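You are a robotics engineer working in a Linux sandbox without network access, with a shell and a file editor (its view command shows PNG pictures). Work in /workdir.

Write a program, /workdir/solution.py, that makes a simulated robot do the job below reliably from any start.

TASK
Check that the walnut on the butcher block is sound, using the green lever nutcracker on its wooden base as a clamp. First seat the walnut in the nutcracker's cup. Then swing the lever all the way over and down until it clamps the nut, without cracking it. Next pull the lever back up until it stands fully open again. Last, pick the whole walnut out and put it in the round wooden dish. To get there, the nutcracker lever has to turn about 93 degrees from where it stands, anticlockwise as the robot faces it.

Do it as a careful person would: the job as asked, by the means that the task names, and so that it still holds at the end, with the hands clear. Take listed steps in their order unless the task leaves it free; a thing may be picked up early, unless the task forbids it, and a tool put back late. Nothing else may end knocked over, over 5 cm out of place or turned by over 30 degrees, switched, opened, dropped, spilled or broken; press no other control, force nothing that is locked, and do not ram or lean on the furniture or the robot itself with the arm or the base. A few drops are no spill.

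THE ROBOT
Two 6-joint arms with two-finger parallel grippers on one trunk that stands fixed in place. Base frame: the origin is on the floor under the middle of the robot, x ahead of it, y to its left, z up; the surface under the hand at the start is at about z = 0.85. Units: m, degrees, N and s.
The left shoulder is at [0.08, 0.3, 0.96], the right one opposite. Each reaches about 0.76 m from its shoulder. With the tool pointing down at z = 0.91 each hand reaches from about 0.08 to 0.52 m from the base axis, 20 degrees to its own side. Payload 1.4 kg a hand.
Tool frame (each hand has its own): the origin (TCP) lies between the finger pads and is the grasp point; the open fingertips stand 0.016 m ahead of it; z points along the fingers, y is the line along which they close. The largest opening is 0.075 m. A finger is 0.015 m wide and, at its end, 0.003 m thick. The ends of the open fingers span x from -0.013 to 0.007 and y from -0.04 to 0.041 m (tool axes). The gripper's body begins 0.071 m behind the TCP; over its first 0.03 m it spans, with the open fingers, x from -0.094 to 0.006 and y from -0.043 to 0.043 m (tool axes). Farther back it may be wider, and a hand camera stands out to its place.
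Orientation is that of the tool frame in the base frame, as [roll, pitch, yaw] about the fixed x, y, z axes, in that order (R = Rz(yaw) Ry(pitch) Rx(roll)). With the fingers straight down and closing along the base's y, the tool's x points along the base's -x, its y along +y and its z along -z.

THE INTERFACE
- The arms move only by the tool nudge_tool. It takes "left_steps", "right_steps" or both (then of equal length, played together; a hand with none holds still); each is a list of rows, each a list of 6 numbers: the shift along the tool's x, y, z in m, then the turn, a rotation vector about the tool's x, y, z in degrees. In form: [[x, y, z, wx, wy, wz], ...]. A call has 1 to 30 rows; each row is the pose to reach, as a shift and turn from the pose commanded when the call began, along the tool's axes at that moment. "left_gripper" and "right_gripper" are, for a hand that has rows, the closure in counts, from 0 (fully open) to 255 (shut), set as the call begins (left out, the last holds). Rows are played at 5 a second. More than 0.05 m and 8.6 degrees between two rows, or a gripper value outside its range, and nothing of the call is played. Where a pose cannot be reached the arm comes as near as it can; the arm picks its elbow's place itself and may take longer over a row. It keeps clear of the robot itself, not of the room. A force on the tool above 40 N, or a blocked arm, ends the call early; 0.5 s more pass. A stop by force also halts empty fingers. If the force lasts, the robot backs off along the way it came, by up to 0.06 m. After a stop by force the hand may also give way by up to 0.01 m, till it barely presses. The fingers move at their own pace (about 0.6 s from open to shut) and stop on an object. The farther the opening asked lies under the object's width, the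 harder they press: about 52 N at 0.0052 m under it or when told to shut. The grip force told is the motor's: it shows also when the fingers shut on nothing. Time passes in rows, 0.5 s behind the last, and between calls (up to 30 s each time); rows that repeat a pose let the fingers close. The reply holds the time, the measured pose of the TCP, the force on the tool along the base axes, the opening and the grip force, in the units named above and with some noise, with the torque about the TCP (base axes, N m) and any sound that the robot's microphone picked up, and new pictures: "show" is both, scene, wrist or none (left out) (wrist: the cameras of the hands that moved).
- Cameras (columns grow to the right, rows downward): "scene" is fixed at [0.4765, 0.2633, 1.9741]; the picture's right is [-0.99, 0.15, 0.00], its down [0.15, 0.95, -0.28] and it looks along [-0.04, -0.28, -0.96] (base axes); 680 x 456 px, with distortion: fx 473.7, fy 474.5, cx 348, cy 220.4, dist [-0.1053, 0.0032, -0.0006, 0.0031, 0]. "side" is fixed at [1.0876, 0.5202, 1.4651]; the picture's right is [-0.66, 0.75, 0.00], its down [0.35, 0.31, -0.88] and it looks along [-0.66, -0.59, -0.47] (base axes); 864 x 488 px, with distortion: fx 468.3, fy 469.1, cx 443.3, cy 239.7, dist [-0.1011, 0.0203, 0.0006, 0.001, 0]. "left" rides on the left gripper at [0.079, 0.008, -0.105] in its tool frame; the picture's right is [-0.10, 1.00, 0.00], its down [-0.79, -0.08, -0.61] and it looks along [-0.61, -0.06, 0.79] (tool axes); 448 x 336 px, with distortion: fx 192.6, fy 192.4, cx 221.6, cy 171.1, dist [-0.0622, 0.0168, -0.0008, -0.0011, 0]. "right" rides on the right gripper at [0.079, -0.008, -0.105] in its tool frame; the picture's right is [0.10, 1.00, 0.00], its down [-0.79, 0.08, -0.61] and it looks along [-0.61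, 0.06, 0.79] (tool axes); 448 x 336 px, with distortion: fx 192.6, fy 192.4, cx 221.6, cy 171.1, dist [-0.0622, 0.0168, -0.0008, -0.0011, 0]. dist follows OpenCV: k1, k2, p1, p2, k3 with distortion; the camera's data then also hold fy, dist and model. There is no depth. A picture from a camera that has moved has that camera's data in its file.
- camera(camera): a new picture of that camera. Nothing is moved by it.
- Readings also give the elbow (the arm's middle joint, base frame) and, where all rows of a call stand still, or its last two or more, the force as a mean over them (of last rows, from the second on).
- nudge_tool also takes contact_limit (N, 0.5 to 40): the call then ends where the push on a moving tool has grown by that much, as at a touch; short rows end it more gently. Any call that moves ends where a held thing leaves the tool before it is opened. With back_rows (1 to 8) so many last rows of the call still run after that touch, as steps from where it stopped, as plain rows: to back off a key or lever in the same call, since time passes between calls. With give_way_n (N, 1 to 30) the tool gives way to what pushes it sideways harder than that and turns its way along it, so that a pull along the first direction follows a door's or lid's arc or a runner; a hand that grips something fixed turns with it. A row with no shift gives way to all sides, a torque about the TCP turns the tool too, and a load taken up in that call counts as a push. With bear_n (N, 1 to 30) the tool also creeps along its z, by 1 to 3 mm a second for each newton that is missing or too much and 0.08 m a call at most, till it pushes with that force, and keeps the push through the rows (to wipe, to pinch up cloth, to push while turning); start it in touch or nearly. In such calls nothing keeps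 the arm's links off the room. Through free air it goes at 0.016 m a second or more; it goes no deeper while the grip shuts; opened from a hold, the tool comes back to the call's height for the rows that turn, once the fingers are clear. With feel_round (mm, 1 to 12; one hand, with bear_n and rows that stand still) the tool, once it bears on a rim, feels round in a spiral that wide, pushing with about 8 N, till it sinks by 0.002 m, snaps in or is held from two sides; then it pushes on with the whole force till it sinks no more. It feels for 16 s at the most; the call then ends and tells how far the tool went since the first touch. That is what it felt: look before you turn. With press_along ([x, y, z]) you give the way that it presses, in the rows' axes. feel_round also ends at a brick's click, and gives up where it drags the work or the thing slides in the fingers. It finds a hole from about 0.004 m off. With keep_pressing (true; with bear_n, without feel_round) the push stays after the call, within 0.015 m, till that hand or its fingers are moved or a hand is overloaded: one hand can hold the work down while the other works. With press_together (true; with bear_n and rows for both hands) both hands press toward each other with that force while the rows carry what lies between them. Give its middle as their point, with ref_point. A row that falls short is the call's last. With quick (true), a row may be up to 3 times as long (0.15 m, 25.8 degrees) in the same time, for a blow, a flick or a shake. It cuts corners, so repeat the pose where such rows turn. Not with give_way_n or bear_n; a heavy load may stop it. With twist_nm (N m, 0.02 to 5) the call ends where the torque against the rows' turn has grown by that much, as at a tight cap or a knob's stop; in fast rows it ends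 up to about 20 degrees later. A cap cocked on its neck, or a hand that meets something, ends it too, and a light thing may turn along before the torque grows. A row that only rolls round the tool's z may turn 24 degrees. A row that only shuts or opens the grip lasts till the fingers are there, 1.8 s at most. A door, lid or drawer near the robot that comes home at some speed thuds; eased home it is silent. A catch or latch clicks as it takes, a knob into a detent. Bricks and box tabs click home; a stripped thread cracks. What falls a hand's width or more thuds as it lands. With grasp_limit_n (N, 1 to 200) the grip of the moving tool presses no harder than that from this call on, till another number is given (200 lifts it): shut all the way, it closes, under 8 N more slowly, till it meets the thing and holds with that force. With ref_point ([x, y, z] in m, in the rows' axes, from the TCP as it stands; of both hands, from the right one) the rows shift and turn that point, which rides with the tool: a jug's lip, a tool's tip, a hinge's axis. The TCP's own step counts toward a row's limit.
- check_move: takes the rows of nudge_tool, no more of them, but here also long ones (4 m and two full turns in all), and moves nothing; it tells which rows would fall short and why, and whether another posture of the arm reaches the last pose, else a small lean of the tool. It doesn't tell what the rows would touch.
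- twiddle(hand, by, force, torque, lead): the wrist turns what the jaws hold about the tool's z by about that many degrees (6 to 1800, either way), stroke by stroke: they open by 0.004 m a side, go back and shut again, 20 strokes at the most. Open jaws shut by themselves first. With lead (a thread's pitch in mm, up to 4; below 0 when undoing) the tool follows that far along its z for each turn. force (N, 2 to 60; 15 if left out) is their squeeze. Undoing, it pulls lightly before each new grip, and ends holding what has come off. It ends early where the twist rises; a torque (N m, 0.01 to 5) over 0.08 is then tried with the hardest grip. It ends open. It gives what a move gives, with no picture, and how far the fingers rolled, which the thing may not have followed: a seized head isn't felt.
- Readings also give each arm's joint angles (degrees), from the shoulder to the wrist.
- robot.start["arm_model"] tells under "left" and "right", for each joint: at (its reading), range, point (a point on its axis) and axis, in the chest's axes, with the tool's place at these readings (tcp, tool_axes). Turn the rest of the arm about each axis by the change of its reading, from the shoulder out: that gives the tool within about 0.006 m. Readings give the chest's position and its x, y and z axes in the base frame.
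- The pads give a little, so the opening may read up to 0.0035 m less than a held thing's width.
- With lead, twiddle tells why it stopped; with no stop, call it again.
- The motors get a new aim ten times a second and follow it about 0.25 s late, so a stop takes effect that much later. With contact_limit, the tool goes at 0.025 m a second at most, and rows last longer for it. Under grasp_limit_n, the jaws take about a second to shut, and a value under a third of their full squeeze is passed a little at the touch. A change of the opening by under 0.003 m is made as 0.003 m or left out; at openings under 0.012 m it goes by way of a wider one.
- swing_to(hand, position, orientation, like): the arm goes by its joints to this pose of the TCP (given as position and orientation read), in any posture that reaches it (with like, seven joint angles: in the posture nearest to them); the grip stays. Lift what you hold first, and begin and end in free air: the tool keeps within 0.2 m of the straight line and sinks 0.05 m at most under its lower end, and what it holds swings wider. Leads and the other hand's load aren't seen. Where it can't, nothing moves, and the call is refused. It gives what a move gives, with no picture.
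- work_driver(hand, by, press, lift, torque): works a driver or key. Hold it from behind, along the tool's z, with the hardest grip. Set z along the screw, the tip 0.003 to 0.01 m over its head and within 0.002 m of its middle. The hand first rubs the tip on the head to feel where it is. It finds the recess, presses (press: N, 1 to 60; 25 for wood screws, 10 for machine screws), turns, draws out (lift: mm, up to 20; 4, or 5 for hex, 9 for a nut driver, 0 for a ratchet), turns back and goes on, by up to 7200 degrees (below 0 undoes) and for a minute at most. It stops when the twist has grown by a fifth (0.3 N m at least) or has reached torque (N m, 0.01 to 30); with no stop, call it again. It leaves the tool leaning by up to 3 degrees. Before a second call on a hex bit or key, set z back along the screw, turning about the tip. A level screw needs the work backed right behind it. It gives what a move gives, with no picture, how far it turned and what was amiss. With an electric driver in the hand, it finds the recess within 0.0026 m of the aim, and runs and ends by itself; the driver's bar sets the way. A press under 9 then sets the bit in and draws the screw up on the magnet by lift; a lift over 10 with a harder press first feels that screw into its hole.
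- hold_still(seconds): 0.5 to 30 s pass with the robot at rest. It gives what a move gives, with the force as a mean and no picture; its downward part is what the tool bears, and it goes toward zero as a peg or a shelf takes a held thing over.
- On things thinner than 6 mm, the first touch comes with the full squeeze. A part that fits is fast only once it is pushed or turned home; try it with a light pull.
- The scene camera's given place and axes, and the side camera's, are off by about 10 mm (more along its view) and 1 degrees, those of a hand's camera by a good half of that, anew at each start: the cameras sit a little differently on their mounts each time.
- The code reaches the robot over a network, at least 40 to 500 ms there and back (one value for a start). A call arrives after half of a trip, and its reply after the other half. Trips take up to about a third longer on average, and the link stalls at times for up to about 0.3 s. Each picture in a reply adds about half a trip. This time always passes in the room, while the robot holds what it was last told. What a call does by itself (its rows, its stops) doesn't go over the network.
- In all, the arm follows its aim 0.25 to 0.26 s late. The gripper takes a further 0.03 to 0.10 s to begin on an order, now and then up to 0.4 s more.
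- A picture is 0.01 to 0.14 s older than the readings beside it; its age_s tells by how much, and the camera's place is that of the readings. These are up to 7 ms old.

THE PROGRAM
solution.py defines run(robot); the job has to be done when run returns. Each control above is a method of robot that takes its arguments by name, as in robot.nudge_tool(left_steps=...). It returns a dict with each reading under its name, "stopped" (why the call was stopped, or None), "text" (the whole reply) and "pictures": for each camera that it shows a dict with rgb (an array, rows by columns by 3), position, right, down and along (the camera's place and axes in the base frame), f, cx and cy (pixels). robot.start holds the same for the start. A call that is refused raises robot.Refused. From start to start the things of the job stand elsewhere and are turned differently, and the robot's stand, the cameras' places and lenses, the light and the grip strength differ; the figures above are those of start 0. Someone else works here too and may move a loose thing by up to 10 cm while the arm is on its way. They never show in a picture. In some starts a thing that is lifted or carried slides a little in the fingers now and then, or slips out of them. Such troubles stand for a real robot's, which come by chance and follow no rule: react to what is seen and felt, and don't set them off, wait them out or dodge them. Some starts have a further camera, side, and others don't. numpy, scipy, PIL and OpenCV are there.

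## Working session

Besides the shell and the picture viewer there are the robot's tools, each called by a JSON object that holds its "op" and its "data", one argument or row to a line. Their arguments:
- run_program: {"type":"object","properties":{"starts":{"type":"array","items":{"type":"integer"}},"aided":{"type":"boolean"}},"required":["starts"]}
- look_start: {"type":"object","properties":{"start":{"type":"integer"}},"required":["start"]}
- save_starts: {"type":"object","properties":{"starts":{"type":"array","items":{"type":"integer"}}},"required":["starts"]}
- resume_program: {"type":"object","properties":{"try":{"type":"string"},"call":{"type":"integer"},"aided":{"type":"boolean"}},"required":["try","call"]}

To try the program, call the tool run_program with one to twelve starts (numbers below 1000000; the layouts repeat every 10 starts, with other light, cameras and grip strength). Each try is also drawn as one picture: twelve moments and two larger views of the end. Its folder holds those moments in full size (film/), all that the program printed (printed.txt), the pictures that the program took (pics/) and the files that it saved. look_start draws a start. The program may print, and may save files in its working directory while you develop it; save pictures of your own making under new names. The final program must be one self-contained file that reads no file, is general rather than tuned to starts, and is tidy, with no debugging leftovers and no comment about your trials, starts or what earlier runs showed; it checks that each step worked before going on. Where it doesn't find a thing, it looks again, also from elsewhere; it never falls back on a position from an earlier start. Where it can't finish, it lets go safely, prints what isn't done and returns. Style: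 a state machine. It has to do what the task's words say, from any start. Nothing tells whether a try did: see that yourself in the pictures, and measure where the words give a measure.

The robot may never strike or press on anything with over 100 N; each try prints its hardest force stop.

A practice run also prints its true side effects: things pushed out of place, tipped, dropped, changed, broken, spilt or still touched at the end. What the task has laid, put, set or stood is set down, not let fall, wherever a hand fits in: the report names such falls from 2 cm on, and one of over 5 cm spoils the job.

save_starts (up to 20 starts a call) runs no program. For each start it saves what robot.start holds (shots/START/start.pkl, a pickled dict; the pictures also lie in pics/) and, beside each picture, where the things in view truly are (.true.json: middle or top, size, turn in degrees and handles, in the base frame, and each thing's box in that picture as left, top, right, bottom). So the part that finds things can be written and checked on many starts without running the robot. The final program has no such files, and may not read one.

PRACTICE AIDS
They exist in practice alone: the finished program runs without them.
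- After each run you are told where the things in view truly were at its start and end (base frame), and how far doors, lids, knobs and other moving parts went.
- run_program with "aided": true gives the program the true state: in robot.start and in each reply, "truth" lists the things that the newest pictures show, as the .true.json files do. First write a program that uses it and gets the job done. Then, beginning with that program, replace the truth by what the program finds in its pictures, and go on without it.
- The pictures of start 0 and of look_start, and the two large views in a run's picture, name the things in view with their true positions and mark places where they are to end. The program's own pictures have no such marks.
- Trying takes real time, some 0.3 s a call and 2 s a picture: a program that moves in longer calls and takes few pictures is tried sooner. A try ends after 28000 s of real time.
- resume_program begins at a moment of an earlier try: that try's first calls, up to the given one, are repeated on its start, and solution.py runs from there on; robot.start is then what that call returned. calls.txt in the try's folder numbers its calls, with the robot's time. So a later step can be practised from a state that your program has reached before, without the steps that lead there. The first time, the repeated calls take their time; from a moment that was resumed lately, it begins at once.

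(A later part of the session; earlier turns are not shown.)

```bash
cd /workdir && ls -la && ls src runs shots && cat build.sh && cat src/a_base.py
```

```text
total 140
drwxr-xr-x  9 agent agent  4096 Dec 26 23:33 .
drwxr-xr-x 22 root  root   4096 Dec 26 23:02 ..
drwxr-xr-x  2 agent agent  4096 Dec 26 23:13 __pycache__
-rw-r--r--  1 agent agent    36 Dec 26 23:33 build.sh
-rw-r--r--  1 agent agent  1464 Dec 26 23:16 clear.py
-rw-r--r--  1 agent agent  2447 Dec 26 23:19 dev.py
-rw-r--r--  1 agent agent   725 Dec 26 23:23 dim.pkl
-rw-r--r--  1 agent agent   428 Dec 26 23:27 fd.pkl
-rw-r--r--  1 agent agent  9702 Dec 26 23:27 fit.py
-rw-r--r--  1 agent agent  1875 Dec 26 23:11 kin.py
-rw-r--r--  1 agent agent  2310 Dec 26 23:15 lib.py
-rw-r--r--  1 agent agent 32315 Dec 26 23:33 main.py
drwxr-xr-x  2 agent agent  4096 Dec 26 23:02 pics
drwxr-xr-x  6 agent agent  4096 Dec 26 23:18 runs
drwxr-xr-x 22 agent agent  4096 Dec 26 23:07 shots
-rw-r--r--  1 agent agent  2086 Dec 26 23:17 solution.py
drwxr-xr-x  2 agent agent  4096 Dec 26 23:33 src
drwxr-xr-x  3 agent agent  4096 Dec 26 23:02 start0
-rw-r--r--  1 agent agent   903 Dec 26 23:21 t1.py
-rw-r--r--  1 agent agent  2338 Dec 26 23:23 t2.py
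-rw-r--r--  1 agent agent   740 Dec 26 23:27 t3.py
-rw-r--r--  1 agent agent  1470 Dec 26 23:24 t4.py
-rw-r--r--  1 agent agent  2153 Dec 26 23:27 t5.py
-rw-r--r--  1 agent agent  1648 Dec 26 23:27 t6.py
-rw-r--r--  1 agent agent  1464 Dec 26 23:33 t7.py
drwxr-xr-x  2 agent agent  4096 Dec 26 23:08 v
runs:
002_start4
003_start11
003_start4
003_start5

shots:
0
1
10
11
12
13
14
15
16
17
18
19
2
3
4
5
6
7
8
9

src:
a_base.py
b_view.py
d_arm.py
cd /workdir; cat src/*.py > main.py
"""Check a walnut in a lever nutcracker, then put it in the wooden dish.

The fixed cameras give rough places. Each hand then corrects its own pose by fitting the
outlines of its fingers and of the nutcracker in its own pictures, and a small planner picks
grips and paths that keep clear of the standing lever. The job itself is the state machine Job.
"""
import itertools

import cv2
import numpy as np
from scipy.spatial.transform import Rotation

# Sizes in m, angles in degrees. The nutcracker's frame has its origin on the table under the
# cup's middle and its x along the board, away from the hinge.
TABLE = 0.85
BOARD_X, BOARD_Y, BOARD_TOP = (-0.08, 0.24), (-0.05, 0.05), 0.0167
CUP_X, CUP_Y, CUP_FLOOR, CUP_RIM = (-0.0252, 0.0252), (-0.0267, 0.0267), 0.021, 0.030
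HINGE = (-0.038, 0.0, 0.055)
LEVER_OPEN, LEVER_ON_NUT = 95.0, 2.0
HANDLE, HANDLE_SLANT, HANDLE_RADIUS = (0.228, 0.0, 0.028), 7.0, 0.012
DISH_RADIUS, DISH_RIM, DISH_FLOOR_RADIUS, DISH_FLOOR = 0.085, 0.032, 0.058, 0.008
NUT_RADIUS = 0.0145
MAX_OPENING = 0.075
UP = np.array([0.0, 0.0, 1.0])


class Setback(Exception):
    """A step did not work; the job goes on from a fresh look at the table."""


# ---------------------------------------------------------------- geometry

def ramp(x, zero, one):
    return np.clip((x - zero) / (one - zero), 0, 1)


def turn(vector):
    return Rotation.from_rotvec(vector).as_matrix()


def turn_vector(matrix):
    return Rotation.from_matrix(matrix).as_rotvec()


def about(axis, degrees):
    return Rotation.from_euler(axis, degrees, degrees=True).as_matrix()


def pose(position=(0, 0, 0), rotation=np.eye(3)):
    result = np.eye(4)
    result[:3, :3], result[:3, 3] = rotation, position
    return result


def inverse(frame):
    return pose(-frame[:3, :3].T @ frame[:3, 3], frame[:3, :3].T)


def apply(frame, points):
    return np.asarray(points) @ frame[:3, :3].T + frame[:3, 3]


def shifted(frame, shift):
    return pose(frame[:3, 3] + shift, frame[:3, :3])


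def displaced(frame, change):
    """The frame shifted by change[:3] and turned about its own origin by change[3:]."""
    return pose(frame[:3, 3] + change[:3], turn(change[3:]) @ frame[:3, :3])


def difference(to, start):
    """The change that displaces start to to."""
    return np.r_[to[:3, 3] - start[:3, 3], turn_vector(to[:3, :3] @ start[:3, :3].T)]


def between(start, to, step, degrees=6.0):
    """Evenly spaced poses after start, up to and including to."""
    change = difference(to, start)
    count = max(1, int(np.ceil(max(np.linalg.norm(change[:3]) / step,
                                   np.degrees(np.linalg.norm(change[3:])) / degrees))))
    return [displaced(start, change * k / count) for k in range(1, count + 1)]


def pointing(heading, tilt):
    """Tool axes for fingers that close level and lean from straight down toward heading."""
    return about("z", heading) @ about("y", -tilt) @ np.diag([-1.0, 1.0, -1.0])


def lever_frame(angle):
    return pose(HINGE, about("y", -angle))


# ---------------------------------------------------------------- shapes, as convex parts

def box(xs, ys, zs):
    return np.array(list(itertools.product(xs, ys, zs)), float)


def rounded_box(xs, ys, zs, corner, edge):
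    levels = [(zs[0], edge), (zs[0] + 0.3 * edge, 0.3 * edge), (zs[0] + edge, 0),
              (zs[1] - edge, 0), (zs[1] - 0.3 * edge, 0.3 * edge), (zs[1], edge)]
    centres = [(xs[1] - corner, ys[1] - corner), (xs[0] + corner, ys[1] - corner),
               (xs[0] + corner, ys[0] + corner), (xs[1] - corner, ys[0] + corner)]
    return np.array([(x + (corner - inset) * np.cos(a), y + (corner - inset) * np.sin(a), z)
                     for z, inset in levels for k, (x, y) in enumerate(centres)
                     for a in np.radians(90 * k + np.arange(0, 91, 30))])


def rod(start, end, radius):
    along = np.subtract(end, start)
    across = np.cross(along, (0, 1, 0)) / np.linalg.norm(along)
    angles = np.arange(12) * np.pi / 6
    ring = radius * (np.outer(np.cos(angles), across) + np.outer(np.sin(angles), (0, 1, 0)))
    return np.vstack([ring + start, ring + end])


POSTS = ((-0.0486, -0.0274), (-0.0165, 0.0165), (BOARD_TOP, 0.066))
LEVER_BAR = ((-0.005, 0.147), (-0.0075, 0.0075), (-0.0057, 0.0057))
LEVER_JAW = ((0.0186, 0.0575), (-0.019, 0.019), (-0.0057, 0.001))
LEVER_CRANK = ((0.144, 0, 0), (0.184, 0, 0.0307), 0.0056)
LEVER_HANDLE = ((0.187, 0, 0.023), (0.269, 0, 0.033), HANDLE_RADIUS)


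def lever_parts(angle):
    frame = lever_frame(angle)
    return [("green", apply(frame, box(*LEVER_BAR))), ("green", apply(frame, box(*LEVER_JAW))),
            ("green", apply(frame, rod(*LEVER_CRANK))), ("cover", apply(frame, rod(*LEVER_HANDLE)))]


def base_parts():
    return [("board", rounded_box(BOARD_X, BOARD_Y, (0, BOARD_TOP), 0.0056, 0.0055)),
            ("green", rounded_box(CUP_X, CUP_Y, (0.016, CUP_RIM), 0.009, 0.0033))] + [
        ("green", box(POSTS[0], (side * 0.011, side * POSTS[1][1]), POSTS[2])) for side in (-1, 1)]


def finger_parts(opening):
    """The two fingers in the tool's frame; sections are z, front x, back x, inner y, outer y."""
    sections = [(0.016, 0.0059, -0.0057, 0.0, 0.0029), (-0.0131, 0.0067, -0.0343, 0.0014, 0.0077),
                (-0.055, 0.007, -0.06, 0.0014, 0.0249)]
    parts = [("cover", box((-0.094, 0.012), (-0.08, 0.08), (-0.085, -0.047)))]
    for side in (-1, 1):
        rings = [[(x, side * (opening / 2 + y), z) for x, y in
                  ((front, inner), (front, outer), (back, inner), (back, inner + 0.002))]
                 for z, front, back, inner, outer in sections]
        parts += [("finger", np.array(a + b)) for a, b in zip(rings, rings[1:])]
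    return parts


def ball(centre, radius):
    points = box(*[(-1, 0.001, 1)] * 3)
    return centre + radius * points / np.maximum(np.linalg.norm(points, axis=1, keepdims=True), 1)


def hand_balls(opening):
    """Rows of x, y, z, radius in the tool's frame that cover the hand and its camera.

    The fingertips have a negative radius, since they are meant to come close to things."""
    balls = [(x, y, -0.085, 0.015) for x in (-0.008, -0.044, -0.08) for y in (-0.03, 0, 0.03)]
    balls += [(-0.044, 0, z, 0.031) for z in (-0.11, -0.14, -0.17)]
    balls += [(0.082, 0, -0.11, 0.018), (0.05, 0, -0.115, 0.008), (0.02, 0, -0.12, 0.008)]
    for back in np.arange(0, 0.081, 0.008):
        far = np.interp(back, (0, 0.05, 0.068), (-0.007, -0.056, -0.094))
        thick = np.interp(back, (0, 0.03, 0.075), (0.003, 0.008, 0.028))
        radius = np.interp(back, (0, 0.016), (-0.008, 0.001))
        balls += [(x, side * (opening / 2 + y), 0.016 - back, radius) for side in (-1, 1)
                  for x in np.linspace(0.006, far, 3 + int(back / 0.012)) for y in (0, thick)]
    return np.array(balls)
```

```bash
cd /workdir && cat src/b_view.py
```

```text
# ---------------------------------------------------------------- pictures and outline fitting

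class View:
    """A picture, its camera model and colour maps. from_world maps the room to the camera."""

    def __init__(self, picture):
        axes = np.array([picture["right"], picture["down"], picture["along"]], float).T
        self.from_world = inverse(pose(picture["position"], turn(turn_vector(axes))))
        self.focal = np.array([picture["f"], picture.get("fy", picture["f"])], float)
        self.centre = np.array([picture["cx"], picture["cy"]], float)
        self.dist = np.array(picture.get("dist", np.zeros(5)), float)
        self.rgb = cv2.GaussianBlur(np.asarray(picture["rgb"], np.float32), (0, 0), 0.7)
        self.log = np.log(self.rgb + 8)
        r, g, b = np.moveaxis(cv2.GaussianBlur(self.rgb, (0, 0), 0.6), -1, 0)
        self.hue = np.degrees(np.arctan2(3 ** 0.5 * (g - b), 2 * r - g - b))
        self.wood = ramp((r - b) / (r + b + 10), 0.2, 0.35) * ramp(self.hue, 8, 15) * ramp(self.hue, 60, 50)
        self.grey = ramp((r - b) / (r + 10), 0.45, 0.2) * ramp(g, 200, 160)
        green_red = self.log[..., 1] - self.log[..., 0]
        lit_wood = (self.wood > 0.9) & (r > 70)
        of_wood = np.median(green_red[lit_wood]) if lit_wood.sum() > 500 else -0.45
        self.green = (ramp(green_red - of_wood, 0.18, 0.5) * ramp(g, 190, 130)
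                      * (0.5 + 0.5 * ramp(self.log[..., 1] - self.log[..., 2], 0, 0.15)))
        self.covers = []

    def pixels(self, points):
        """Pixel places of points given in the camera's frame."""
        depth = np.maximum(points[..., 2], 1e-3)
        x, y = points[..., 0] / depth, points[..., 1] / depth
        k1, k2, p1, p2, k3 = self.dist
        r2 = np.minimum(x * x + y * y, 2.7 * (192 / self.focal[0]) ** 0.7)
        gain = 1 + r2 * (k1 + r2 * (k2 + r2 * k3))
        return np.stack([x * gain + 2 * p1 * x * y + p2 * (r2 + 2 * x * x),
                         y * gain + p1 * (r2 + 2 * y * y) + 2 * p2 * x * y], -1) * self.focal + self.centre

    def project(self, points):
        return self.pixels(apply(self.from_world, points))

    def shows(self, pixels):
        return np.all((pixels > 3) & (pixels < np.array(self.hue.shape[::-1]) - 4), axis=-1)

    @staticmethod
    def sample(image, pixels):
        flat = np.clip(pixels, -10, 5000).reshape(-1, 2).astype(np.float32)
        grid = np.vstack([flat, np.zeros((256 - len(flat) % 256, 2), np.float32)]).reshape(-1, 256, 2)
        values = cv2.remap(image, grid, None, cv2.INTER_LINEAR, borderMode=cv2.BORDER_REPLICATE)
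        return values.reshape((-1,) + image.shape[2:])[:len(flat)].reshape(pixels.shape[:-1] + image.shape[2:])

    def flat(self, points):
        """Pixel places without the lens's distortion, where straight edges stay straight."""
        return points[..., :2] / np.maximum(points[..., 2:], 0.01) * self.focal[0]

    def hull(self, vertices):
        """Corner indices, outward edge normals and edge offsets of a convex part's outline."""
        corners = self.flat(vertices).astype(np.float32)
        order = cv2.convexHull(corners, returnPoints=False)[:, 0]
        corners = corners[order]
        edges = np.roll(corners, -1, 0) - corners
        normals = np.c_[edges[:, 1], -edges[:, 0]] / (np.linalg.norm(edges, axis=1, keepdims=True) + 1e-9)
        normals *= np.sign(((corners - corners.mean(0)) * normals).sum())
        return order, normals, (corners * normals).sum(1)

    def uncovered(self, points, margin=3):
        """Which points, given in the camera's frame, lie clear of all that covers the view."""
        flat, clear = self.flat(points), np.ones(points.shape[:-1], bool)
        for vertices in self.covers:
            if (vertices[:, 2] > 0.02).all():
                _, normals, offsets = self.hull(vertices)
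                clear &= (flat @ normals.T - offsets).max(-1) > margin
        return clear

    def outline(self, parts, to_camera, spacing):
        """Points on the visible outline of the parts, with their pixels, normals and kinds."""
        placed = [(kind, own, apply(to_camera, own)) for kind, own in parts]
        placed = [(kind, own, seen, self.hull(seen)) for kind, own, seen in placed if (seen[:, 2] > 0.02).sum() > 2]
        found = [(np.zeros((0, 3)), np.zeros((0, 2)), np.zeros((0, 2)), np.zeros(0, str))]
        for kind, own, seen, (order, normals, _) in placed:
            if kind == "cover":
                continue
            following = np.roll(order, -1)
            lengths = np.linalg.norm(self.flat(seen[following]) - self.flat(seen[order]), axis=1)
            ends = np.r_[0, np.cumsum(np.clip(lengths, 1e-6, 600))]
            at = np.arange(spacing / 2, ends[-1], spacing)
            edge = np.searchsorted(ends, at) - 1
            a, b, normal = order[edge], following[edge], normals[edge]
            part = (at - ends[edge]) / np.diff(ends)[edge]
            near, far = np.maximum(seen[a, 2], 0.04), np.maximum(seen[b, 2], 0.04)
            points = own[a] + (own[b] - own[a]) * (part * near / (part * near + (1 - part) * far))[:, None]
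            there = apply(to_camera, points)
            pixels = self.pixels(there)
            keep = (there[:, 2] > 0.03) & self.shows(pixels) & self.uncovered(there)
            for other_kind, other, _, (_, other_normals, offsets) in placed:
                if other is not own and other_kind != "board":
                    outside = ((self.flat(there) + 2.5 * normal) @ other_normals.T - offsets).max(1)
                    keep &= outside > (0 if other_kind == kind else 3)
            along = self.pixels(there + 1e-4 * np.c_[-normal[:, 1], normal[:, 0], 0 * at]) - pixels
            along /= np.linalg.norm(along, axis=1, keepdims=True) + 1e-12
            found.append((points[keep], pixels[keep], np.c_[along[:, 1], -along[:, 0]][keep],
                          np.full(keep.sum(), kind)))
        return [np.concatenate(column) for column in zip(*found)]

    def contrast(self, kinds, inner, outer):
        """From 0 to 1: how well pixel pairs match the two sides of each kind of outline."""
        result = np.zeros(inner.shape[:-1], np.float32)
        for kind in set(kinds):
            chosen = kinds == kind
            a, b = inner[chosen], outer[chosen]
            if kind == "green":
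                match = self.sample(self.green, a) - self.sample(self.green, b)
            elif kind == "board":
                match = (ramp(self.sample(self.hue, a) - self.sample(self.hue, b), 0.5, 4)
                         * self.sample(self.wood, a) * self.sample(self.wood, b))
            else:
                red_in, red_out = self.sample(self.log, a)[..., 0], self.sample(self.log, b)[..., 0]
                match = np.maximum(ramp(red_out - red_in, 0.15, 0.6) * ramp(red_in, 5.0, 4.6),
                                   (self.sample(self.grey, a) - self.sample(self.grey, b)) * self.sample(self.wood, b))
            result[chosen] = np.clip(match, 0, 1)
        return result

    def nearest_edges(self, pixels, normals, kinds, reach):
        """For each outline point, the offset along its normal of the best edge, and its match."""
        offsets = np.arange(-reach - 1, reach + 1.01, 0.5)
        normal = normals[:, None]
        line = pixels[:, None] + normal * offsets[:, None]
        inner, outer = line - 0.75 * normal, line + 0.75 * normal
        slope = np.where((kinds == "board")[:, None],
                         np.maximum(self.sample(self.hue, inner) - self.sample(self.hue, outer), 0),
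                         np.linalg.norm(self.sample(self.rgb, inner) - self.sample(self.rgb, outer), axis=-1))
        match = self.contrast(kinds, line - 2 * normal, line + 2 * normal)
        peak = np.zeros(slope.shape, bool)
        peak[:, 1:-1] = (slope[:, 1:-1] >= slope[:, 2:]) & (slope[:, 1:-1] > slope[:, :-2])
        score = peak * match * np.sqrt(slope) * np.exp(-0.5 * (offsets / (reach + 1)) ** 2)
        row, best = np.arange(len(score)), np.clip(score.argmax(1), 1, len(offsets) - 2)
        before, top, after = slope[row, best - 1], slope[row, best], slope[row, best + 1]
        fine = np.clip(0.25 * (after - before) / (2 * top - before - after + 1e-6), -0.25, 0.25)
        return offsets[best] + fine, match[row, best] * (score[row, best] > 0)


def fit_outline(view, parts, placement, prior):
    """Find the change, of covariance prior, for which placement(change) lays the parts on the picture.

    Returns the change, its covariance, and the number and share of outline points that fit."""
    size, stiffness = len(prior), np.linalg.inv(prior)

    def pixels_and_slopes(change, points):
        pixels = view.pixels(apply(placement(change), points))
        return pixels, np.stack([view.pixels(apply(placement(change + 1e-5 * unit), points)) - pixels
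                                 for unit in np.eye(size)], -1) / 1e-5

    def trust(points, kinds):
        """The board's lower edges often lie in shade."""
        return np.where(kinds == "board", np.where(points[:, 2] < BOARD_TOP / 2, 0.1, 0.5), 1.0)

    change = np.zeros(size)
    draws = np.random.default_rng(0).standard_normal((2000, size)) @ np.linalg.cholesky(prior).T
    draws[0] = 0
    for scale, width in ((1.2, 6), (0.4, 4), (0.15, 3)):
        points, _, normals, kinds = view.outline(parts, placement(change), 6)
        if len(points) < 8:
            return np.zeros(size), prior, 0, 0.0
        pixels, slopes = pixels_and_slopes(change, points)
        tried = pixels[:, None] + np.einsum("nik,ck->nci", slopes, scale * draws)
        match = view.contrast(kinds, tried - 0.6 * width * normals[:, None], tried + width * normals[:, None])
        changes = change + scale * draws
        score = trust(points, kinds) @ (match * view.shows(tried)) - 0.5 * ((changes @ stiffness) * changes).sum(1)
        change = changes[score.argmax()]
    for reach in (6, 5, 4, 3, 2, 2):
        points, pixels, normals, kinds = view.outline(parts, placement(change), 3)
        if len(points) < 8:
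            return np.zeros(size), prior, 0, 0.0
        offsets, match = view.nearest_edges(pixels, normals, kinds, reach)
        edges = pixels + normals * offsets[:, None]
        for _ in range(3):
            pixels, slopes = pixels_and_slopes(change, points)
            rows, miss = np.einsum("ni,nik->nk", normals, slopes), ((edges - pixels) * normals).sum(1)
            weight = 0.5 * match * trust(points, kinds) / (1 + (miss / (0.4 * reach)) ** 2) ** 2
            information = rows.T @ (rows * weight[:, None]) + stiffness
            change = change + np.linalg.solve(information, rows.T @ (weight * miss) - stiffness @ change)
    fits = (match > 0.3) & (np.abs(miss) < 1.3)
    return change, np.linalg.inv(information), int(fits.sum()), np.average(fits, weights=trust(points, kinds))


def spread(shift, degrees):
    """Covariance of a change of pose, from the standard deviations of its parts."""
    return np.diag(np.r_[np.broadcast_to(shift, 3), np.radians(np.broadcast_to(degrees, 3))] ** 2)
```

```bash
cd /workdir && cat src/d_arm.py
```

```text
# ---------------------------------------------------------------- the room and the arms

def box_distance(points, xs, ys, zs):
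    low, high = np.array([xs, ys, zs]).T
    beyond = np.maximum(low - points, points - high)
    return np.linalg.norm(np.maximum(beyond, 0), axis=-1) + np.minimum(beyond.max(-1), 0)


def rod_distance(points, start, end, radius):
    along = np.subtract(end, start)
    part = np.clip((points - start) @ along / (along @ along), 0, 1)
    return np.linalg.norm(points - start - part[..., None] * along, axis=-1) - radius


class Room:
    """What is believed about the table: the nutcracker's frame, its lever, the dish and the nut."""

    def __init__(self):
        self.cracker = self.dish = self.nut = None
        self.lever = LEVER_OPEN

    def cracker_parts(self):
        return base_parts() + lever_parts(self.lever)

    def on_cracker(self, points):
        return apply(inverse(self.cracker), points)

    def floor(self, points):
        """Height of the surface on which a nut would lie at these places."""
        x, y, _ = np.moveaxis(self.on_cracker(points), -1, 0)
        height = np.where((x > BOARD_X[0]) & (x < BOARD_X[1]) & (abs(y) < BOARD_Y[1]), BOARD_TOP, 0.0)
        height = np.where((abs(x) < CUP_X[1]) & (abs(y) < CUP_Y[1]), CUP_FLOOR, height)
        return TABLE + np.where(self.from_dish(points) < DISH_RADIUS, DISH_FLOOR, height)

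    def from_dish(self, points):
        if self.dish is None:
            return np.full(np.shape(points)[:-1], 1.0)
        return np.linalg.norm(np.asarray(points)[..., :2] - self.dish[:2], axis=-1)

    def in_cup(self, point):
        return np.abs(self.on_cracker(point)[:2]).max() < 0.016

    def resting(self, point):
        """The middle of a nut that lies at this place."""
        return np.r_[point[:2], self.floor(point) + NUT_RADIUS]

    def gap(self, balls, with_lever=True):
        """The least distance of the balls from the table, the nutcracker and the dish."""
        points = self.on_cracker(balls[..., :3])
        profile = np.stack([self.from_dish(balls[..., :3]), points[..., 2]], -1)
        gaps = [points[..., 2], box_distance(points, BOARD_X, BOARD_Y, (-1, BOARD_TOP)),
                box_distance(points, CUP_X, CUP_Y, (-1, CUP_RIM)), box_distance(points, *POSTS),
                rod_distance(profile, (0, DISH_FLOOR), (DISH_FLOOR_RADIUS, DISH_FLOOR), 0),
                rod_distance(profile, (DISH_FLOOR_RADIUS, DISH_FLOOR), (DISH_RADIUS, DISH_RIM), 0.002)]
        if with_lever:
            points = apply(inverse(lever_frame(self.lever)), points)
            gaps += [box_distance(points, *LEVER_BAR), box_distance(points, *LEVER_JAW),
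                     rod_distance(points, *LEVER_CRANK), rod_distance(points, *LEVER_HANDLE)]
        return (np.minimum.reduce(gaps) - balls[..., 3]).min(-1)


class Kinematics:
    """One arm's joints, for whole lists of poses at a time."""

    def __init__(self, start, side):
        model = start["arm_model"][side]
        chest = pose(start["chest position"], np.array(start["chest axes"], float).T)
        used = np.linalg.norm(model["axis"], axis=1) > 0.5
        self.rest, self.limits = np.radians(model["at"])[used], np.radians(model["range"])[used]
        self.points = apply(chest, model["point"])[used]
        axes = (np.array(model["axis"]) @ chest[:3, :3].T)[used]
        self.axes = axes / np.linalg.norm(axes, axis=1, keepdims=True)
        self.tool = chest @ pose(model["tcp"], turn(turn_vector(np.array(model["tool_axes"]).T)))

    def forward(self, angles):
        """Tool poses, and each joint's point and axis."""
        frames = np.tile(np.eye(4), (len(angles), 1, 1))
        points, axes = [], []
        for point, axis, change in zip(self.points, self.axes, (angles - self.rest).T):
            points.append(frames[:, :3, :3] @ point + frames[:, :3, 3])
            axes.append(frames[:, :3, :3] @ axis)
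            step = np.tile(np.eye(4), (len(angles), 1, 1))
            step[:, :3, :3] = turn(np.outer(change, axis))
            step[:, :3, 3] = point - step[:, :3, :3] @ point
            frames = frames @ step
        return frames @ self.tool, np.stack(points, 1), np.stack(axes, 1)

    def solve(self, poses):
        """For each pose: degrees left to the nearest joint limit (below 0 if out of reach),
        the elbow's bend, and balls that cover the wrist and the forearm."""
        angles = np.tile(self.rest, (len(poses), 1))
        for _ in range(30):
            tools, points, axes = self.forward(angles)
            miss = np.c_[poses[:, :3, 3] - tools[:, :3, 3],
                         0.2 * turn_vector(poses[:, :3, :3] @ tools[:, :3, :3].transpose(0, 2, 1))]
            if np.abs(miss).max() < 2e-4:
                break
            slopes = np.concatenate([np.cross(axes, tools[:, None, :3, 3] - points), 0.2 * axes], -1)
            step = np.linalg.solve(slopes @ slopes.transpose(0, 2, 1) + 1e-4 * np.eye(6), slopes @ miss[..., None])[..., 0]
            angles = np.clip(angles + step / np.maximum(1, np.abs(step).max(1, keepdims=True) / 0.4), *self.limits.T)
        spare = np.degrees(np.minimum(angles - self.limits[:, 0], self.limits[:, 1] - angles).min(1))
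        motor = axes[:, 4] * np.sign(self.axes[4, 0])
        balls = [(points[:, 4] + out * motor, 0.032) for out in (0, 0.035)]
        balls += [(points[:, 3] + part * (points[:, 2] - points[:, 3]), 0.045) for part in np.linspace(0, 1, 6)]
        balls = np.stack([np.c_[centre, np.full(len(poses), radius)] for centre, radius in balls], 1)
        return np.where(np.abs(miss).max(1) < 1e-3, spare, -1), np.degrees(angles[:, 2]), balls


class Arm:
    """One arm. Its methods take true poses; error is the true pose less the one that is read."""

    def __init__(self, robot, side, room):
        self.robot, self.side, self.room = robot, side, room
        self.sign = 1 if side == "left" else -1
        self.kinematics = Kinematics(robot.start, side)
        self.reply = robot.start
        self.command, self.command_known = self.read(), True
        self.error, self.doubt = np.zeros(6), spread(0.015, 3.5)
        self.mount = None
        self.held = None
        self.parked = False

    def read(self):
        return pose(self.reply[self.side + "_position"], about("xyz", self.reply[self.side + "_orientation"]))

    def where(self):
        return displaced(self.read(), self.error)

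    @property
    def opening(self):
        return self.reply[self.side + "_opening"]

    def holds_nut(self):
        return 0.02 < self.opening < 0.042 and self.reply[self.side + "_gripper_force"] > 3

    # -- moving

    def play(self, commands, **options):
        """Send the motors through these poses."""
        self.parked = False
        for first in range(0, len(commands), 30):
            part, before = commands[first:first + 30], self.read()
            steps = [inverse(self.command) @ command for command in part]
            rows = [np.r_[step[:3, 3], np.degrees(turn_vector(step[:3, :3]))].tolist() for step in steps]
            self.reply = self.robot.nudge_tool(**{self.side + "_steps": rows}, show="none", **options)
            moved = difference(self.read(), before)
            far, turned = np.linalg.norm(moved[:3]), np.linalg.norm(moved[3:])
            self.doubt = self.doubt + spread(0.0003 + 0.05 * far + 0.006 * turned, 0.1 + 3 * far + 0.8 * turned)
            if self.reply["stopped"]:
                self.command, self.command_known = self.read(), False
                raise Setback(f"the {self.side} arm was stopped: {self.reply['stopped']}")
            self.command = part[-1]
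        if self.held is not None and not self.holds_nut():
            raise Setback("the walnut slipped out of the fingers")

    def follow(self, poses, step=0.02):
        """Move along straight lines through these true poses."""
        corners = [self.command] + [displaced(target, -self.error) for target in poses]
        self.play([row for a, b in zip(corners, corners[1:]) for row in between(a, b, step)])
        if not self.command_known:
            self.command, self.command_known = self.read(), True

    def settle(self, target, tolerance=0.0012, tries=6):
        """Bring the tool onto a pose nearby, leading the command as far as the joints' friction asks."""
        aim = displaced(target, -self.error)
        for _ in range(tries):
            miss = difference(aim, self.read())
            if np.linalg.norm(miss[:3]) < tolerance and np.linalg.norm(miss[3:]) < 0.03:
                break
            lead = difference(displaced(self.command, miss), aim)
            lead /= max(1, np.linalg.norm(lead[:3]) / 0.016, np.linalg.norm(lead[3:]) / 0.06)
            rows = between(self.command, displaced(aim, lead), 0.008, 3)
            self.play(rows + rows[-1:])
        return np.linalg.norm(aim[:3, 3] - self.read()[:3, 3])

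    def set_fingers(self, opening, force=200):
        closure = int(round(255 * (1 - opening / MAX_OPENING)))
        self.play([self.command] * (3 if opening else 6), **{self.side + "_gripper": closure, "grasp_limit_n": force})

    # -- planning

    def survey(self, poses, opening, with_lever=True):
        """For each true pose: degrees left to a joint limit, the elbow's bend, and the gap to the room."""
        poses = np.array(poses)
        spare, elbow, arm = self.kinematics.solve(np.array([displaced(p, -self.error) for p in poses]))
        arm[..., :3] += self.error[:3]
        own = hand_balls(opening)
        if self.held is not None:
            own = np.vstack([own, np.r_[self.held, NUT_RADIUS - 0.004]])
        hand = np.tile(own, (len(poses), 1, 1))
        hand[..., :3] = own[:, :3] @ poses[:, :3, :3].transpose(0, 2, 1) + poses[:, None, :3, 3]
        return spare, elbow, self.room.gap(np.concatenate([hand, arm], 1), with_lever)

    def best_grip(self, centre, hold, opening):
        """The best pose that has the tool's point hold at centre, and its worth (below 0: none fits)."""
        reach = centre - self.kinematics.points[0]
        straight = np.degrees(np.arctan2(reach[1], reach[0]))
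        aside, tilt = box(range(-70, 71, 5), range(20, 61, 3), [0])[:, :2].T
        poses = [pose(centre - axes @ hold, axes) for axes in map(pointing, straight + aside, tilt)]
        held, self.held = self.held, None
        spare, elbow, gap = self.survey(poses, opening)
        self.held = held
        wide = self.survey_upper(poses, opening)
        worth = (np.minimum(wide, 0.02) * 1000 + 0.25 * np.minimum(elbow, 50) + 0.2 * np.minimum(spare, 20)
                 - 0.1 * tilt - 0.03 * np.abs(aside))
        worth[(spare < 3) | (elbow < 22) | (gap < 0.004)] = -1
        return poses[worth.argmax()], worth.max()

    def survey_upper(self, poses, opening):
        poses = np.array(poses)
        own = hand_balls(opening)
        own = own[own[:, 3] > 0]
        hand = np.tile(own, (len(poses), 1, 1))
        hand[..., :3] = own[:, :3] @ poses[:, :3, :3].transpose(0, 2, 1) + poses[:, None, :3, 3]
        return self.room.gap(hand)

    def travel(self, target, step=0.025):
        """Go to a pose by the shortest of a set of detours that keeps clear of the room."""
        start = self.where()
        detours = [np.array(d) for d in itertools.product((0, -0.04, -0.08, -0.13), (0, 0.05, -0.05), (0, 0.025, 0.06))]
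        routes = [[start, shifted(start, a), shifted(target, b), target] for a in detours for b in detours]
        routes.sort(key=lambda route: np.linalg.norm(np.diff([p[:3, 3] for p in route], axis=0), axis=1).sum())
        _, _, end_gaps = self.survey([start, target], self.opening)
        known = {}

        def slack(a, b):
            key = a.tobytes() + b.tobytes()
            if key not in known:
                poses = np.array(between(a, b, 0.015, 8))
                spare, _, gap = self.survey(poses, self.opening)
                away = [np.linalg.norm(poses[:, :3, 3] - end[:3, 3], axis=1) for end in (start, target)]
                wanted = np.minimum(0.02, np.minimum(*[g - 0.003 + 0.15 * d for g, d in zip(end_gaps, away)]))
                known[key] = min((gap - wanted).min(), 0.02 * spare.min())
            return known[key]

        for route in routes:
            if slack(*route[:2]) >= 0 and slack(*route[2:]) >= 0 and slack(*route[1:3]) >= 0:
                return self.follow(route[1:], step)
        raise Setback(f"the {self.side} arm has no free way")

    def park_pose(self, out=0.40):
        return pose((0.26, self.sign * out, TABLE + 0.15), pointing(self.sign * 20, 20))

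    def park(self):
        if not self.parked:
            self.travel(self.park_pose(), 0.035)
            self.parked = True

    # -- seeing

    def picture(self):
        return self.robot.camera(camera=self.side)["pictures"][self.side]

    def calibrate_mount(self):
        """Find from the fingers' outline how the camera truly sits on the hand."""
        view = View(self.picture())
        given = inverse(inverse(self.read()) @ inverse(view.from_world))
        change, _, count, share = fit_outline(view, finger_parts(self.opening),
                                              lambda c: pose(c[:3], turn(c[3:])) @ given,
                                              spread((0.004, 0.004, 0.008), 0.5))
        self.mount = pose(change[:3], turn(change[3:])) @ given
        return count > 60 and share > 0.75

    def look(self):
        """Take a picture, and correct the hand's pose by the nutcracker in it if that shows."""
        view, read = View(self.picture()), self.read()
        view.covers = [apply(self.mount, vertices) for _, vertices in finger_parts(self.opening)]
        hand_covers = list(view.covers)
        if self.held is not None:
            view.covers.append(apply(self.mount, ball(self.held, 0.024)))
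        elif self.room.nut is not None:
            view.covers.append(apply(self.mount @ inverse(self.where()), ball(self.room.nut, 0.024)))
        change, doubt, count, share = fit_outline(
            view, self.room.cracker_parts(),
            lambda c: self.mount @ inverse(displaced(read, self.error + c)) @ self.room.cracker, self.doubt)
        view.located = count > 25 and share > 0.5
        if view.located:
            self.error, self.doubt = self.error + change, doubt + spread(0.0006, 0.25)
        view.from_world, view.covers = self.mount @ inverse(self.where()), hand_covers
        view.fit = count, share
        return view
```

```bash
cd /workdir && cat lib.py && cat t7.py && cat solution.py && cat dev.py
```

```text
import pickle, json, numpy as np, cv2
def load(s):
    d=pickle.load(open(f'/workdir/shots/{s}/start.pkl','rb'))
    t={}
    for c in d['pictures']:
        for x in json.load(open(f'/workdir/shots/{s}/pics/000_{c}.true.json'))['things']:
            t.setdefault(x['name'],x)
    return d,t
def proj(p,X):
    X=np.atleast_2d(np.asarray(X,float))-np.asarray(p['position'])
    x=X@np.asarray(p['right']);y=X@np.asarray(p['down']);z=X@np.asarray(p['along'])
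    x=x/z;y=y/z;k1,k2,p1,p2,k3=p['dist'];r2=x*x+y*y
    g=1+k1*r2+k2*r2*r2+k3*r2**3
    xd=x*g+2*p1*x*y+p2*(r2+2*x*x);yd=y*g+p1*(r2+2*y*y)+2*p2*x*y
    return np.stack([p['f']*xd+p['cx'],p['fy']*yd+p['cy']],-1)
def runpics(run,cams=('left','right')):
    st,log=pickle.load(open(f'/workdir/runs/{run}/log.pkl','rb'))
    out=[]
    for tag,cmd,r in [('start',None,st)]+log:
        for c,p in r.get('pictures',{}).items():
            if c in cams: out.append((tag,c,p,r))
    return st,out
def sheet(ims,n=3,f='v/a.png'):
    ims=list(ims)
    while len(ims)%n: ims.append(ims[0]*0)
    cv2.imwrite('/workdir/'+f,np.vstack([np.hstack(ims[i:i+n]) for i in range(0,len(ims),n)]))
def box_edges(lo,hi):
    import itertools
    V=np.array(list(itertools.product(*zip(lo,hi))))
    return [(V[i],V[j]) for i in range(8) for j in range(i) if bin(i^j).count('1')==1]
def draw(im,p,segs,col=(255,255,0),k=1,off=(0,0)):
    for a,b in segs:
        X=np.linspace(a,b,12)
        if ((X-p['position'])@p['along']).min()<0.02: continue
        c=(X-p['position']);r=np.hypot(c@p['right'],c@p['down'])/(c@p['along'])
        X=X[r<1.7]
        if len(X)<2: continue
        uv=((proj(p,X)-off+.5)*k-.5)
        cv2.polylines(im,[(uv*16).astype(np.int32)],False,col,1,cv2.LINE_AA,4)
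def rays(p,uv):
    uv=np.asarray(uv,float).reshape(-1,1,2)
    K=np.array([[p['f'],0,p['cx']],[0,p['fy'],p['cy']],[0,0,1]])
    xy=cv2.undistortPointsIter(uv,K,np.asarray(p['dist'],float),None,None,(3,30,1e-9)).reshape(-1,2)
    return xy[:,:1]*p['right']+xy[:,1:]*p['down']+p['along']
def toolcam(p,r,h):
    from scipy.spatial.transform import Rotation as Rot
    R=Rot.from_euler('xyz',r[h+'_orientation'],degrees=True).as_matrix();t=np.array(r[h+'_position'])
    q=dict(p);q['position']=R.T@(p['position']-t)
    for k in('right','down','along'):q[k]=R.T@p[k]
    return q
from lib import runpics
import main as m, numpy as np, time
np.set_printoptions(precision=1,suppress=True,linewidth=170);U=np.r_[[1000]*3,[57.3]*3]
class Fake:
    def camera(s,camera): return {'pictures':{camera:s.p}}
for run,cy in [('003_start4',-.03),('003_start11',-.13)]:
  st,P=runpics(run);rb=Fake();rb.start=st;room=m.Room();room.cracker=m.pose((.54,cy,.85),m.about('z',90))
  for hand in('left','right'):
    a=m.Arm(rb,hand,room);prev=None
    for tag,h,p,r in P:
        if h!=hand or tag in('J',): continue
        before=a.read();a.reply=r;rb.p=p
        if tag=='start': print(a.calibrate_mount());continue
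        mv=m.difference(a.read(),before);far,tu=np.linalg.norm(mv[:3]),np.linalg.norm(mv[3:]);a.doubt=a.doubt+m.spread(0.0003 + 0.05 * far + 0.006 * tu, 0.1 + 3 * far + 0.8 * tu)
        t=time.time();v=a.look();print('  %-8s'%tag,a.error*U,np.sqrt(np.diag(a.doubt))*U,v.fit[0],'%.2f %.2fs'%(v.fit[1],time.time()-t))
  for hand in('left','right'):
    a=m.Arm(rb,hand,room);t=time.time()
    for nm,c,hold in(('cup',(.54,cy,.8855),(.002,0,.0125)),('board',(.54,cy+.09,.881),(-.001,0,.009)),('nut',(.59,.3,.8645),(-.001,0,.009)),('dish',(.62,-.34,.8725),(-.001,0,.009))):
        T,w=a.best_grip(np.array(c),np.array(hold),.055);z=T[:3,2]
        print(hand,nm,'head %.0f tilt %.0f worth %.1f'%(np.degrees(np.arctan2(z[1],z[0])),np.degrees(np.arccos(-z[2])),w),'gap',a.survey_upper([T],.055)*1000,a.survey([T],.055)[1],'%.1fs'%(time.time()-t))
import sys; sys.path.insert(0,'/workdir')
from dev import *
def run(robot):
    d=Dev(robot)
    T={x['name']:x for x in robot.start['truth']}
    cup=np.array(T['nutcracker cup']['top']); nut=np.array(T['walnut']['centre']); dish=np.array(T['nut dish']['centre'])
    L,R=d.cmd['left'],d.cmd['right']
    r=d.go2((L[0]+[0,0,.1],L[1]),(R[0]+[0,0,.1],R[1]),'up')
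    PL=([.26,.40,1.0],ori(20,20));PR=([.26,-.40,1.0],ori(-20,20))
    d.go2(PL,PR,'park')
    d.cam('scene','park')
    if abs(nut[0]-.403)<.002 and abs(nut[1]-.234)<.002:
        d.go('left',[.45,.2,1.15],ori(-25,70),'pre')
        for roll in (0,90,-90):
            d.go('left',[.56,.06,1.27],ori(-25,90,roll),'prof%d'%roll,show='scene',left_gripper=85)
        d.go('left',[.45,.2,1.15],ori(-25,70),'pre',left_gripper=0)
    hd=np.degrees(np.arctan2(nut[1]-.3,nut[0]-.06))
    for dz in (.11,.07,.04):
        d.go('left',nut+[0,0,dz],ori(hd,28),'nut%g'%dz,show='wrist',hold=2)
    d.go('left',nut+[0,0,.12],ori(hd,28),'nutup')
    d.go('left',[.42,.14,1.0],ori(-40,20),'A',show='wrist',hold=2)
    d.go('left',cup+[-.03,.12,.10],ori(-70,45),'E',show='wrist',hold=2)
    d.go('left',cup+[-.02,.05,.085],ori(-60,50),'B',show='wrist',hold=2,left_gripper=150)
    d.go('left',cup+[-.015,.035,.055],ori(-60,50),'C',show='wrist',hold=2)
    d.go('left',cup+[-.10,.12,.12],ori(-40,40),'out',left_gripper=0)
    d.go('left',*PL,'park')
    d.go('right',[.38,-.25,1.02],ori(10,15),'K',show='wrist',hold=2)
    d.go('right',cup+[-.13,0,.11],ori(15,15),'F',show='wrist',hold=2)
    d.go('right',cup+[-.10,.05,.10],ori(-15,45),'F2',show='wrist',hold=2,right_gripper=100)
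    d.go('right',cup+[-.035,.04,.075],ori(-20,45),'G',show='wrist',hold=2)
    d.go('right',cup+[-.03,.035,.05],ori(-20,45),'H',show='wrist',hold=2)
    d.go('right',cup+[-.11,.035,.10],ori(-10,45),'out',right_gripper=0)
    d.go('right',cup+[-.10,-.06,.16],ori(0,55),'I',show='wrist',hold=2)
    d.go('right',cup+[-.07,-.086,.259],ori(0,90),'J',show='wrist',hold=2)
    d.go('right',[.38,-.25,1.02],ori(10,15),'out')
    d.go('right',*PR,'park')
    d.save()
# development helpers (not part of the final program)
import pickle, numpy as np
from kin import *
class Dev:
    def __init__(s,robot):
        s.r=robot;s.last=robot.start;s.log=[]
        s.cmd={h:s.pose(h) for h in('left','right')}
    def pose(s,h,r=None):
        r=r or s.last
        return np.array(r[h+'_position']),Rot.from_euler('xyz',r[h+'_orientation'],degrees=True).as_matrix()
    def rec(s,tag,r):
        s.log.append((tag,{h:(p.copy(),R.copy()) for h,(p,R) in s.cmd.items()},r))
        if 'left_position' in r: s.last=r
        return r
    def rows(s,h,poses):
        p0,R0=s.cmd[h]
        return [np.r_[R0.T@(p-p0),np.degrees(logr(R0.T@R))].tolist() for p,R in poses]
    def line(s,a,b,step=0.03,turn=7,n=None):
        w=logr(a[1].T@b[1])
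        n=n or max(1,int(np.ceil(max(np.linalg.norm(b[0]-a[0])/step,np.degrees(np.linalg.norm(w))/turn))))
        return [(a[0]+(b[0]-a[0])*k/n,a[1]@rotv(w*k/n)) for k in range(1,n+1)]
    def play(s,paths,tag='',show='none',**kw):
        n=max(len(v) for v in paths.values())
        paths={h:v+[v[-1]]*(n-len(v)) for h,v in paths.items()}
        for i in range(0,n,30):
            a={h+'_steps':s.rows(h,v[i:i+30]) for h,v in paths.items()}
            r=s.r.nudge_tool(**a,show=show if i+30>=n else 'none',**kw)
            for h,v in paths.items(): s.cmd[h]=v[i:i+30][-1]
            if r['stopped']:
                print('STOPPED',tag,r['stopped'])
                for h in paths: s.cmd[h]=s.pose(h,r)
                s.rec(tag,r);break
            s.rec(tag,r)
        for h,v in paths.items():
            p,R=s.pose(h)
            s.say(tag,h,'t=%.1f'%r['clock'],'p',p,'err mm',((p-v[-1][0])*1000).round(1),'deg',np.degrees(logr(R@v[-1][1].T)).round(1),'F',r[h+'_force'],'op',r[h+'_opening'],r[h+'_gripper_force'])
        return r
    def go(s,h,p,R=None,tag='',step=0.03,hold=0,**kw):
        R=s.cmd[h][1] if R is None else R
        l=s.line(s.cmd[h],(np.array(p,float),R),step)
        return s.play({h:l+[l[-1]]*hold},tag,**kw)
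    def go2(s,l,r,tag='',**kw):
        return s.play({'left':s.line(s.cmd['left'],(np.array(l[0],float),l[1])),'right':s.line(s.cmd['right'],(np.array(r[0],float),r[1]))},tag,**kw)
    def cam(s,c,tag=''):
        r=s.r.camera(camera=c);s.log.append((tag,dict(s.cmd),r));return r
    def save(s):
        pickle.dump((s.r.start,s.log),open('log.pkl','wb'))
    def say(s,*a):
        with open('trace.txt','a') as f: print(*a,file=f)
```

View /workdir/start0/pics/000_side.png

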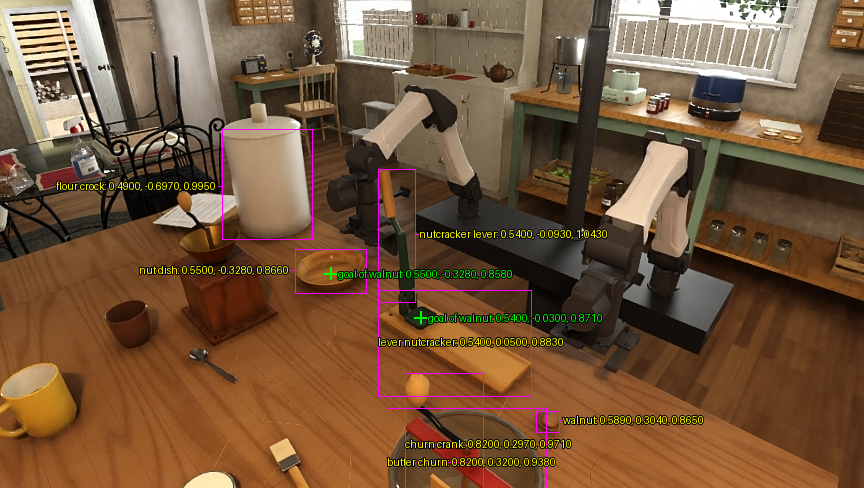

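```bash
cd /workdir && cat runs/003_start4/trace.txt | cut -c1-200; cat shots/0/pics/000_scene.true.json | head -c 3000; ls runs/003_start4 runs/003_start4/film
```

```text
{"time_s": 0.0, "things": [{"name": "walnut", "centre": [0.589, 0.304, 0.865], "size": [0.037, 0.029, 0.029], "yaw": 76.0, "tilt": 0, "foot_top_z": [0.85, 0.879], "box": [302, 378, 317, 396]}, {"name": "nutcracker cup", "top": [0.54, -0.03, 0.871], "size": [0.044, 0.048], "yaw": 90.0}, {"name": "nutcracker lever", "centre": [0.54, -0.093, 1.043], "handles": [[0.54, -0.116, 1.13]], "moves": "turns", "axis": [1.0, 0.0, 0.0], "pivot": [0.54, -0.068, 0.905], "now": 95.0, "shut_open": [-9.0, 95.0], "box": [280, 151, 313, 225]}, {"name": "nut dish", "centre": [0.55, -0.328, 0.866], "size": [0.17, 0.17, 0.032], "yaw": 160.0, "tilt": 0, "foot_top_z": [0.85, 0.882], "box": [256, 101, 316, 160]}, {"name": "lever nutcracker", "centre": [0.54, 0.05, 0.883], "size": [0.32, 0.1, 0.066], "yaw": 90.0, "tilt": 0, "foot_top_z": [0.85, 0.916], "box": [285, 208, 345, 345]}, {"name": "flour crock", "centre": [0.49, -0.697, 0.995], "size": [0.208, 0.206, 0.29], "yaw": 180.0, "tilt": 0, "foot_top_z": [0.85, 1.14], "box": [239, -39, 331, 49]}, {"name": "butter churn", "centre": [0.82, 0.32, 0.938], "size": [0.176, 0.172, 0.176], "yaw": -90.0, "tilt": 0, "foot_top_z": [0.85, 1.026], "box": [148, 367, 250, 464]}, {"name": "churn crank", "centre": [0.82, 0.297, 0.971], "handles": [[0.82, 0.245, 1.07]], "moves": "turns", "axis": [0.0, 0.0, -1.0], "pivot": [0.82, 0.32, 1.034], "now": -0.0, "shut_open": [0.0, 360.0], "box": [165, 371, 212, 439]}]}runs/003_start4:
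calls.txt
film
film.png
log.pkl
pics
printed.txt
solution.py

runs/003_start4/film:
00_0s.png
01_3s.png
02_8s.png
03_11s.png
04_17s.png
05_23s.png
06_29s.png
07_34s.png
08_41s.png
09_48s.png
10_54s.png
11_59s.pngcat: runs/003_start4/trace.txt: No such file or directory
```

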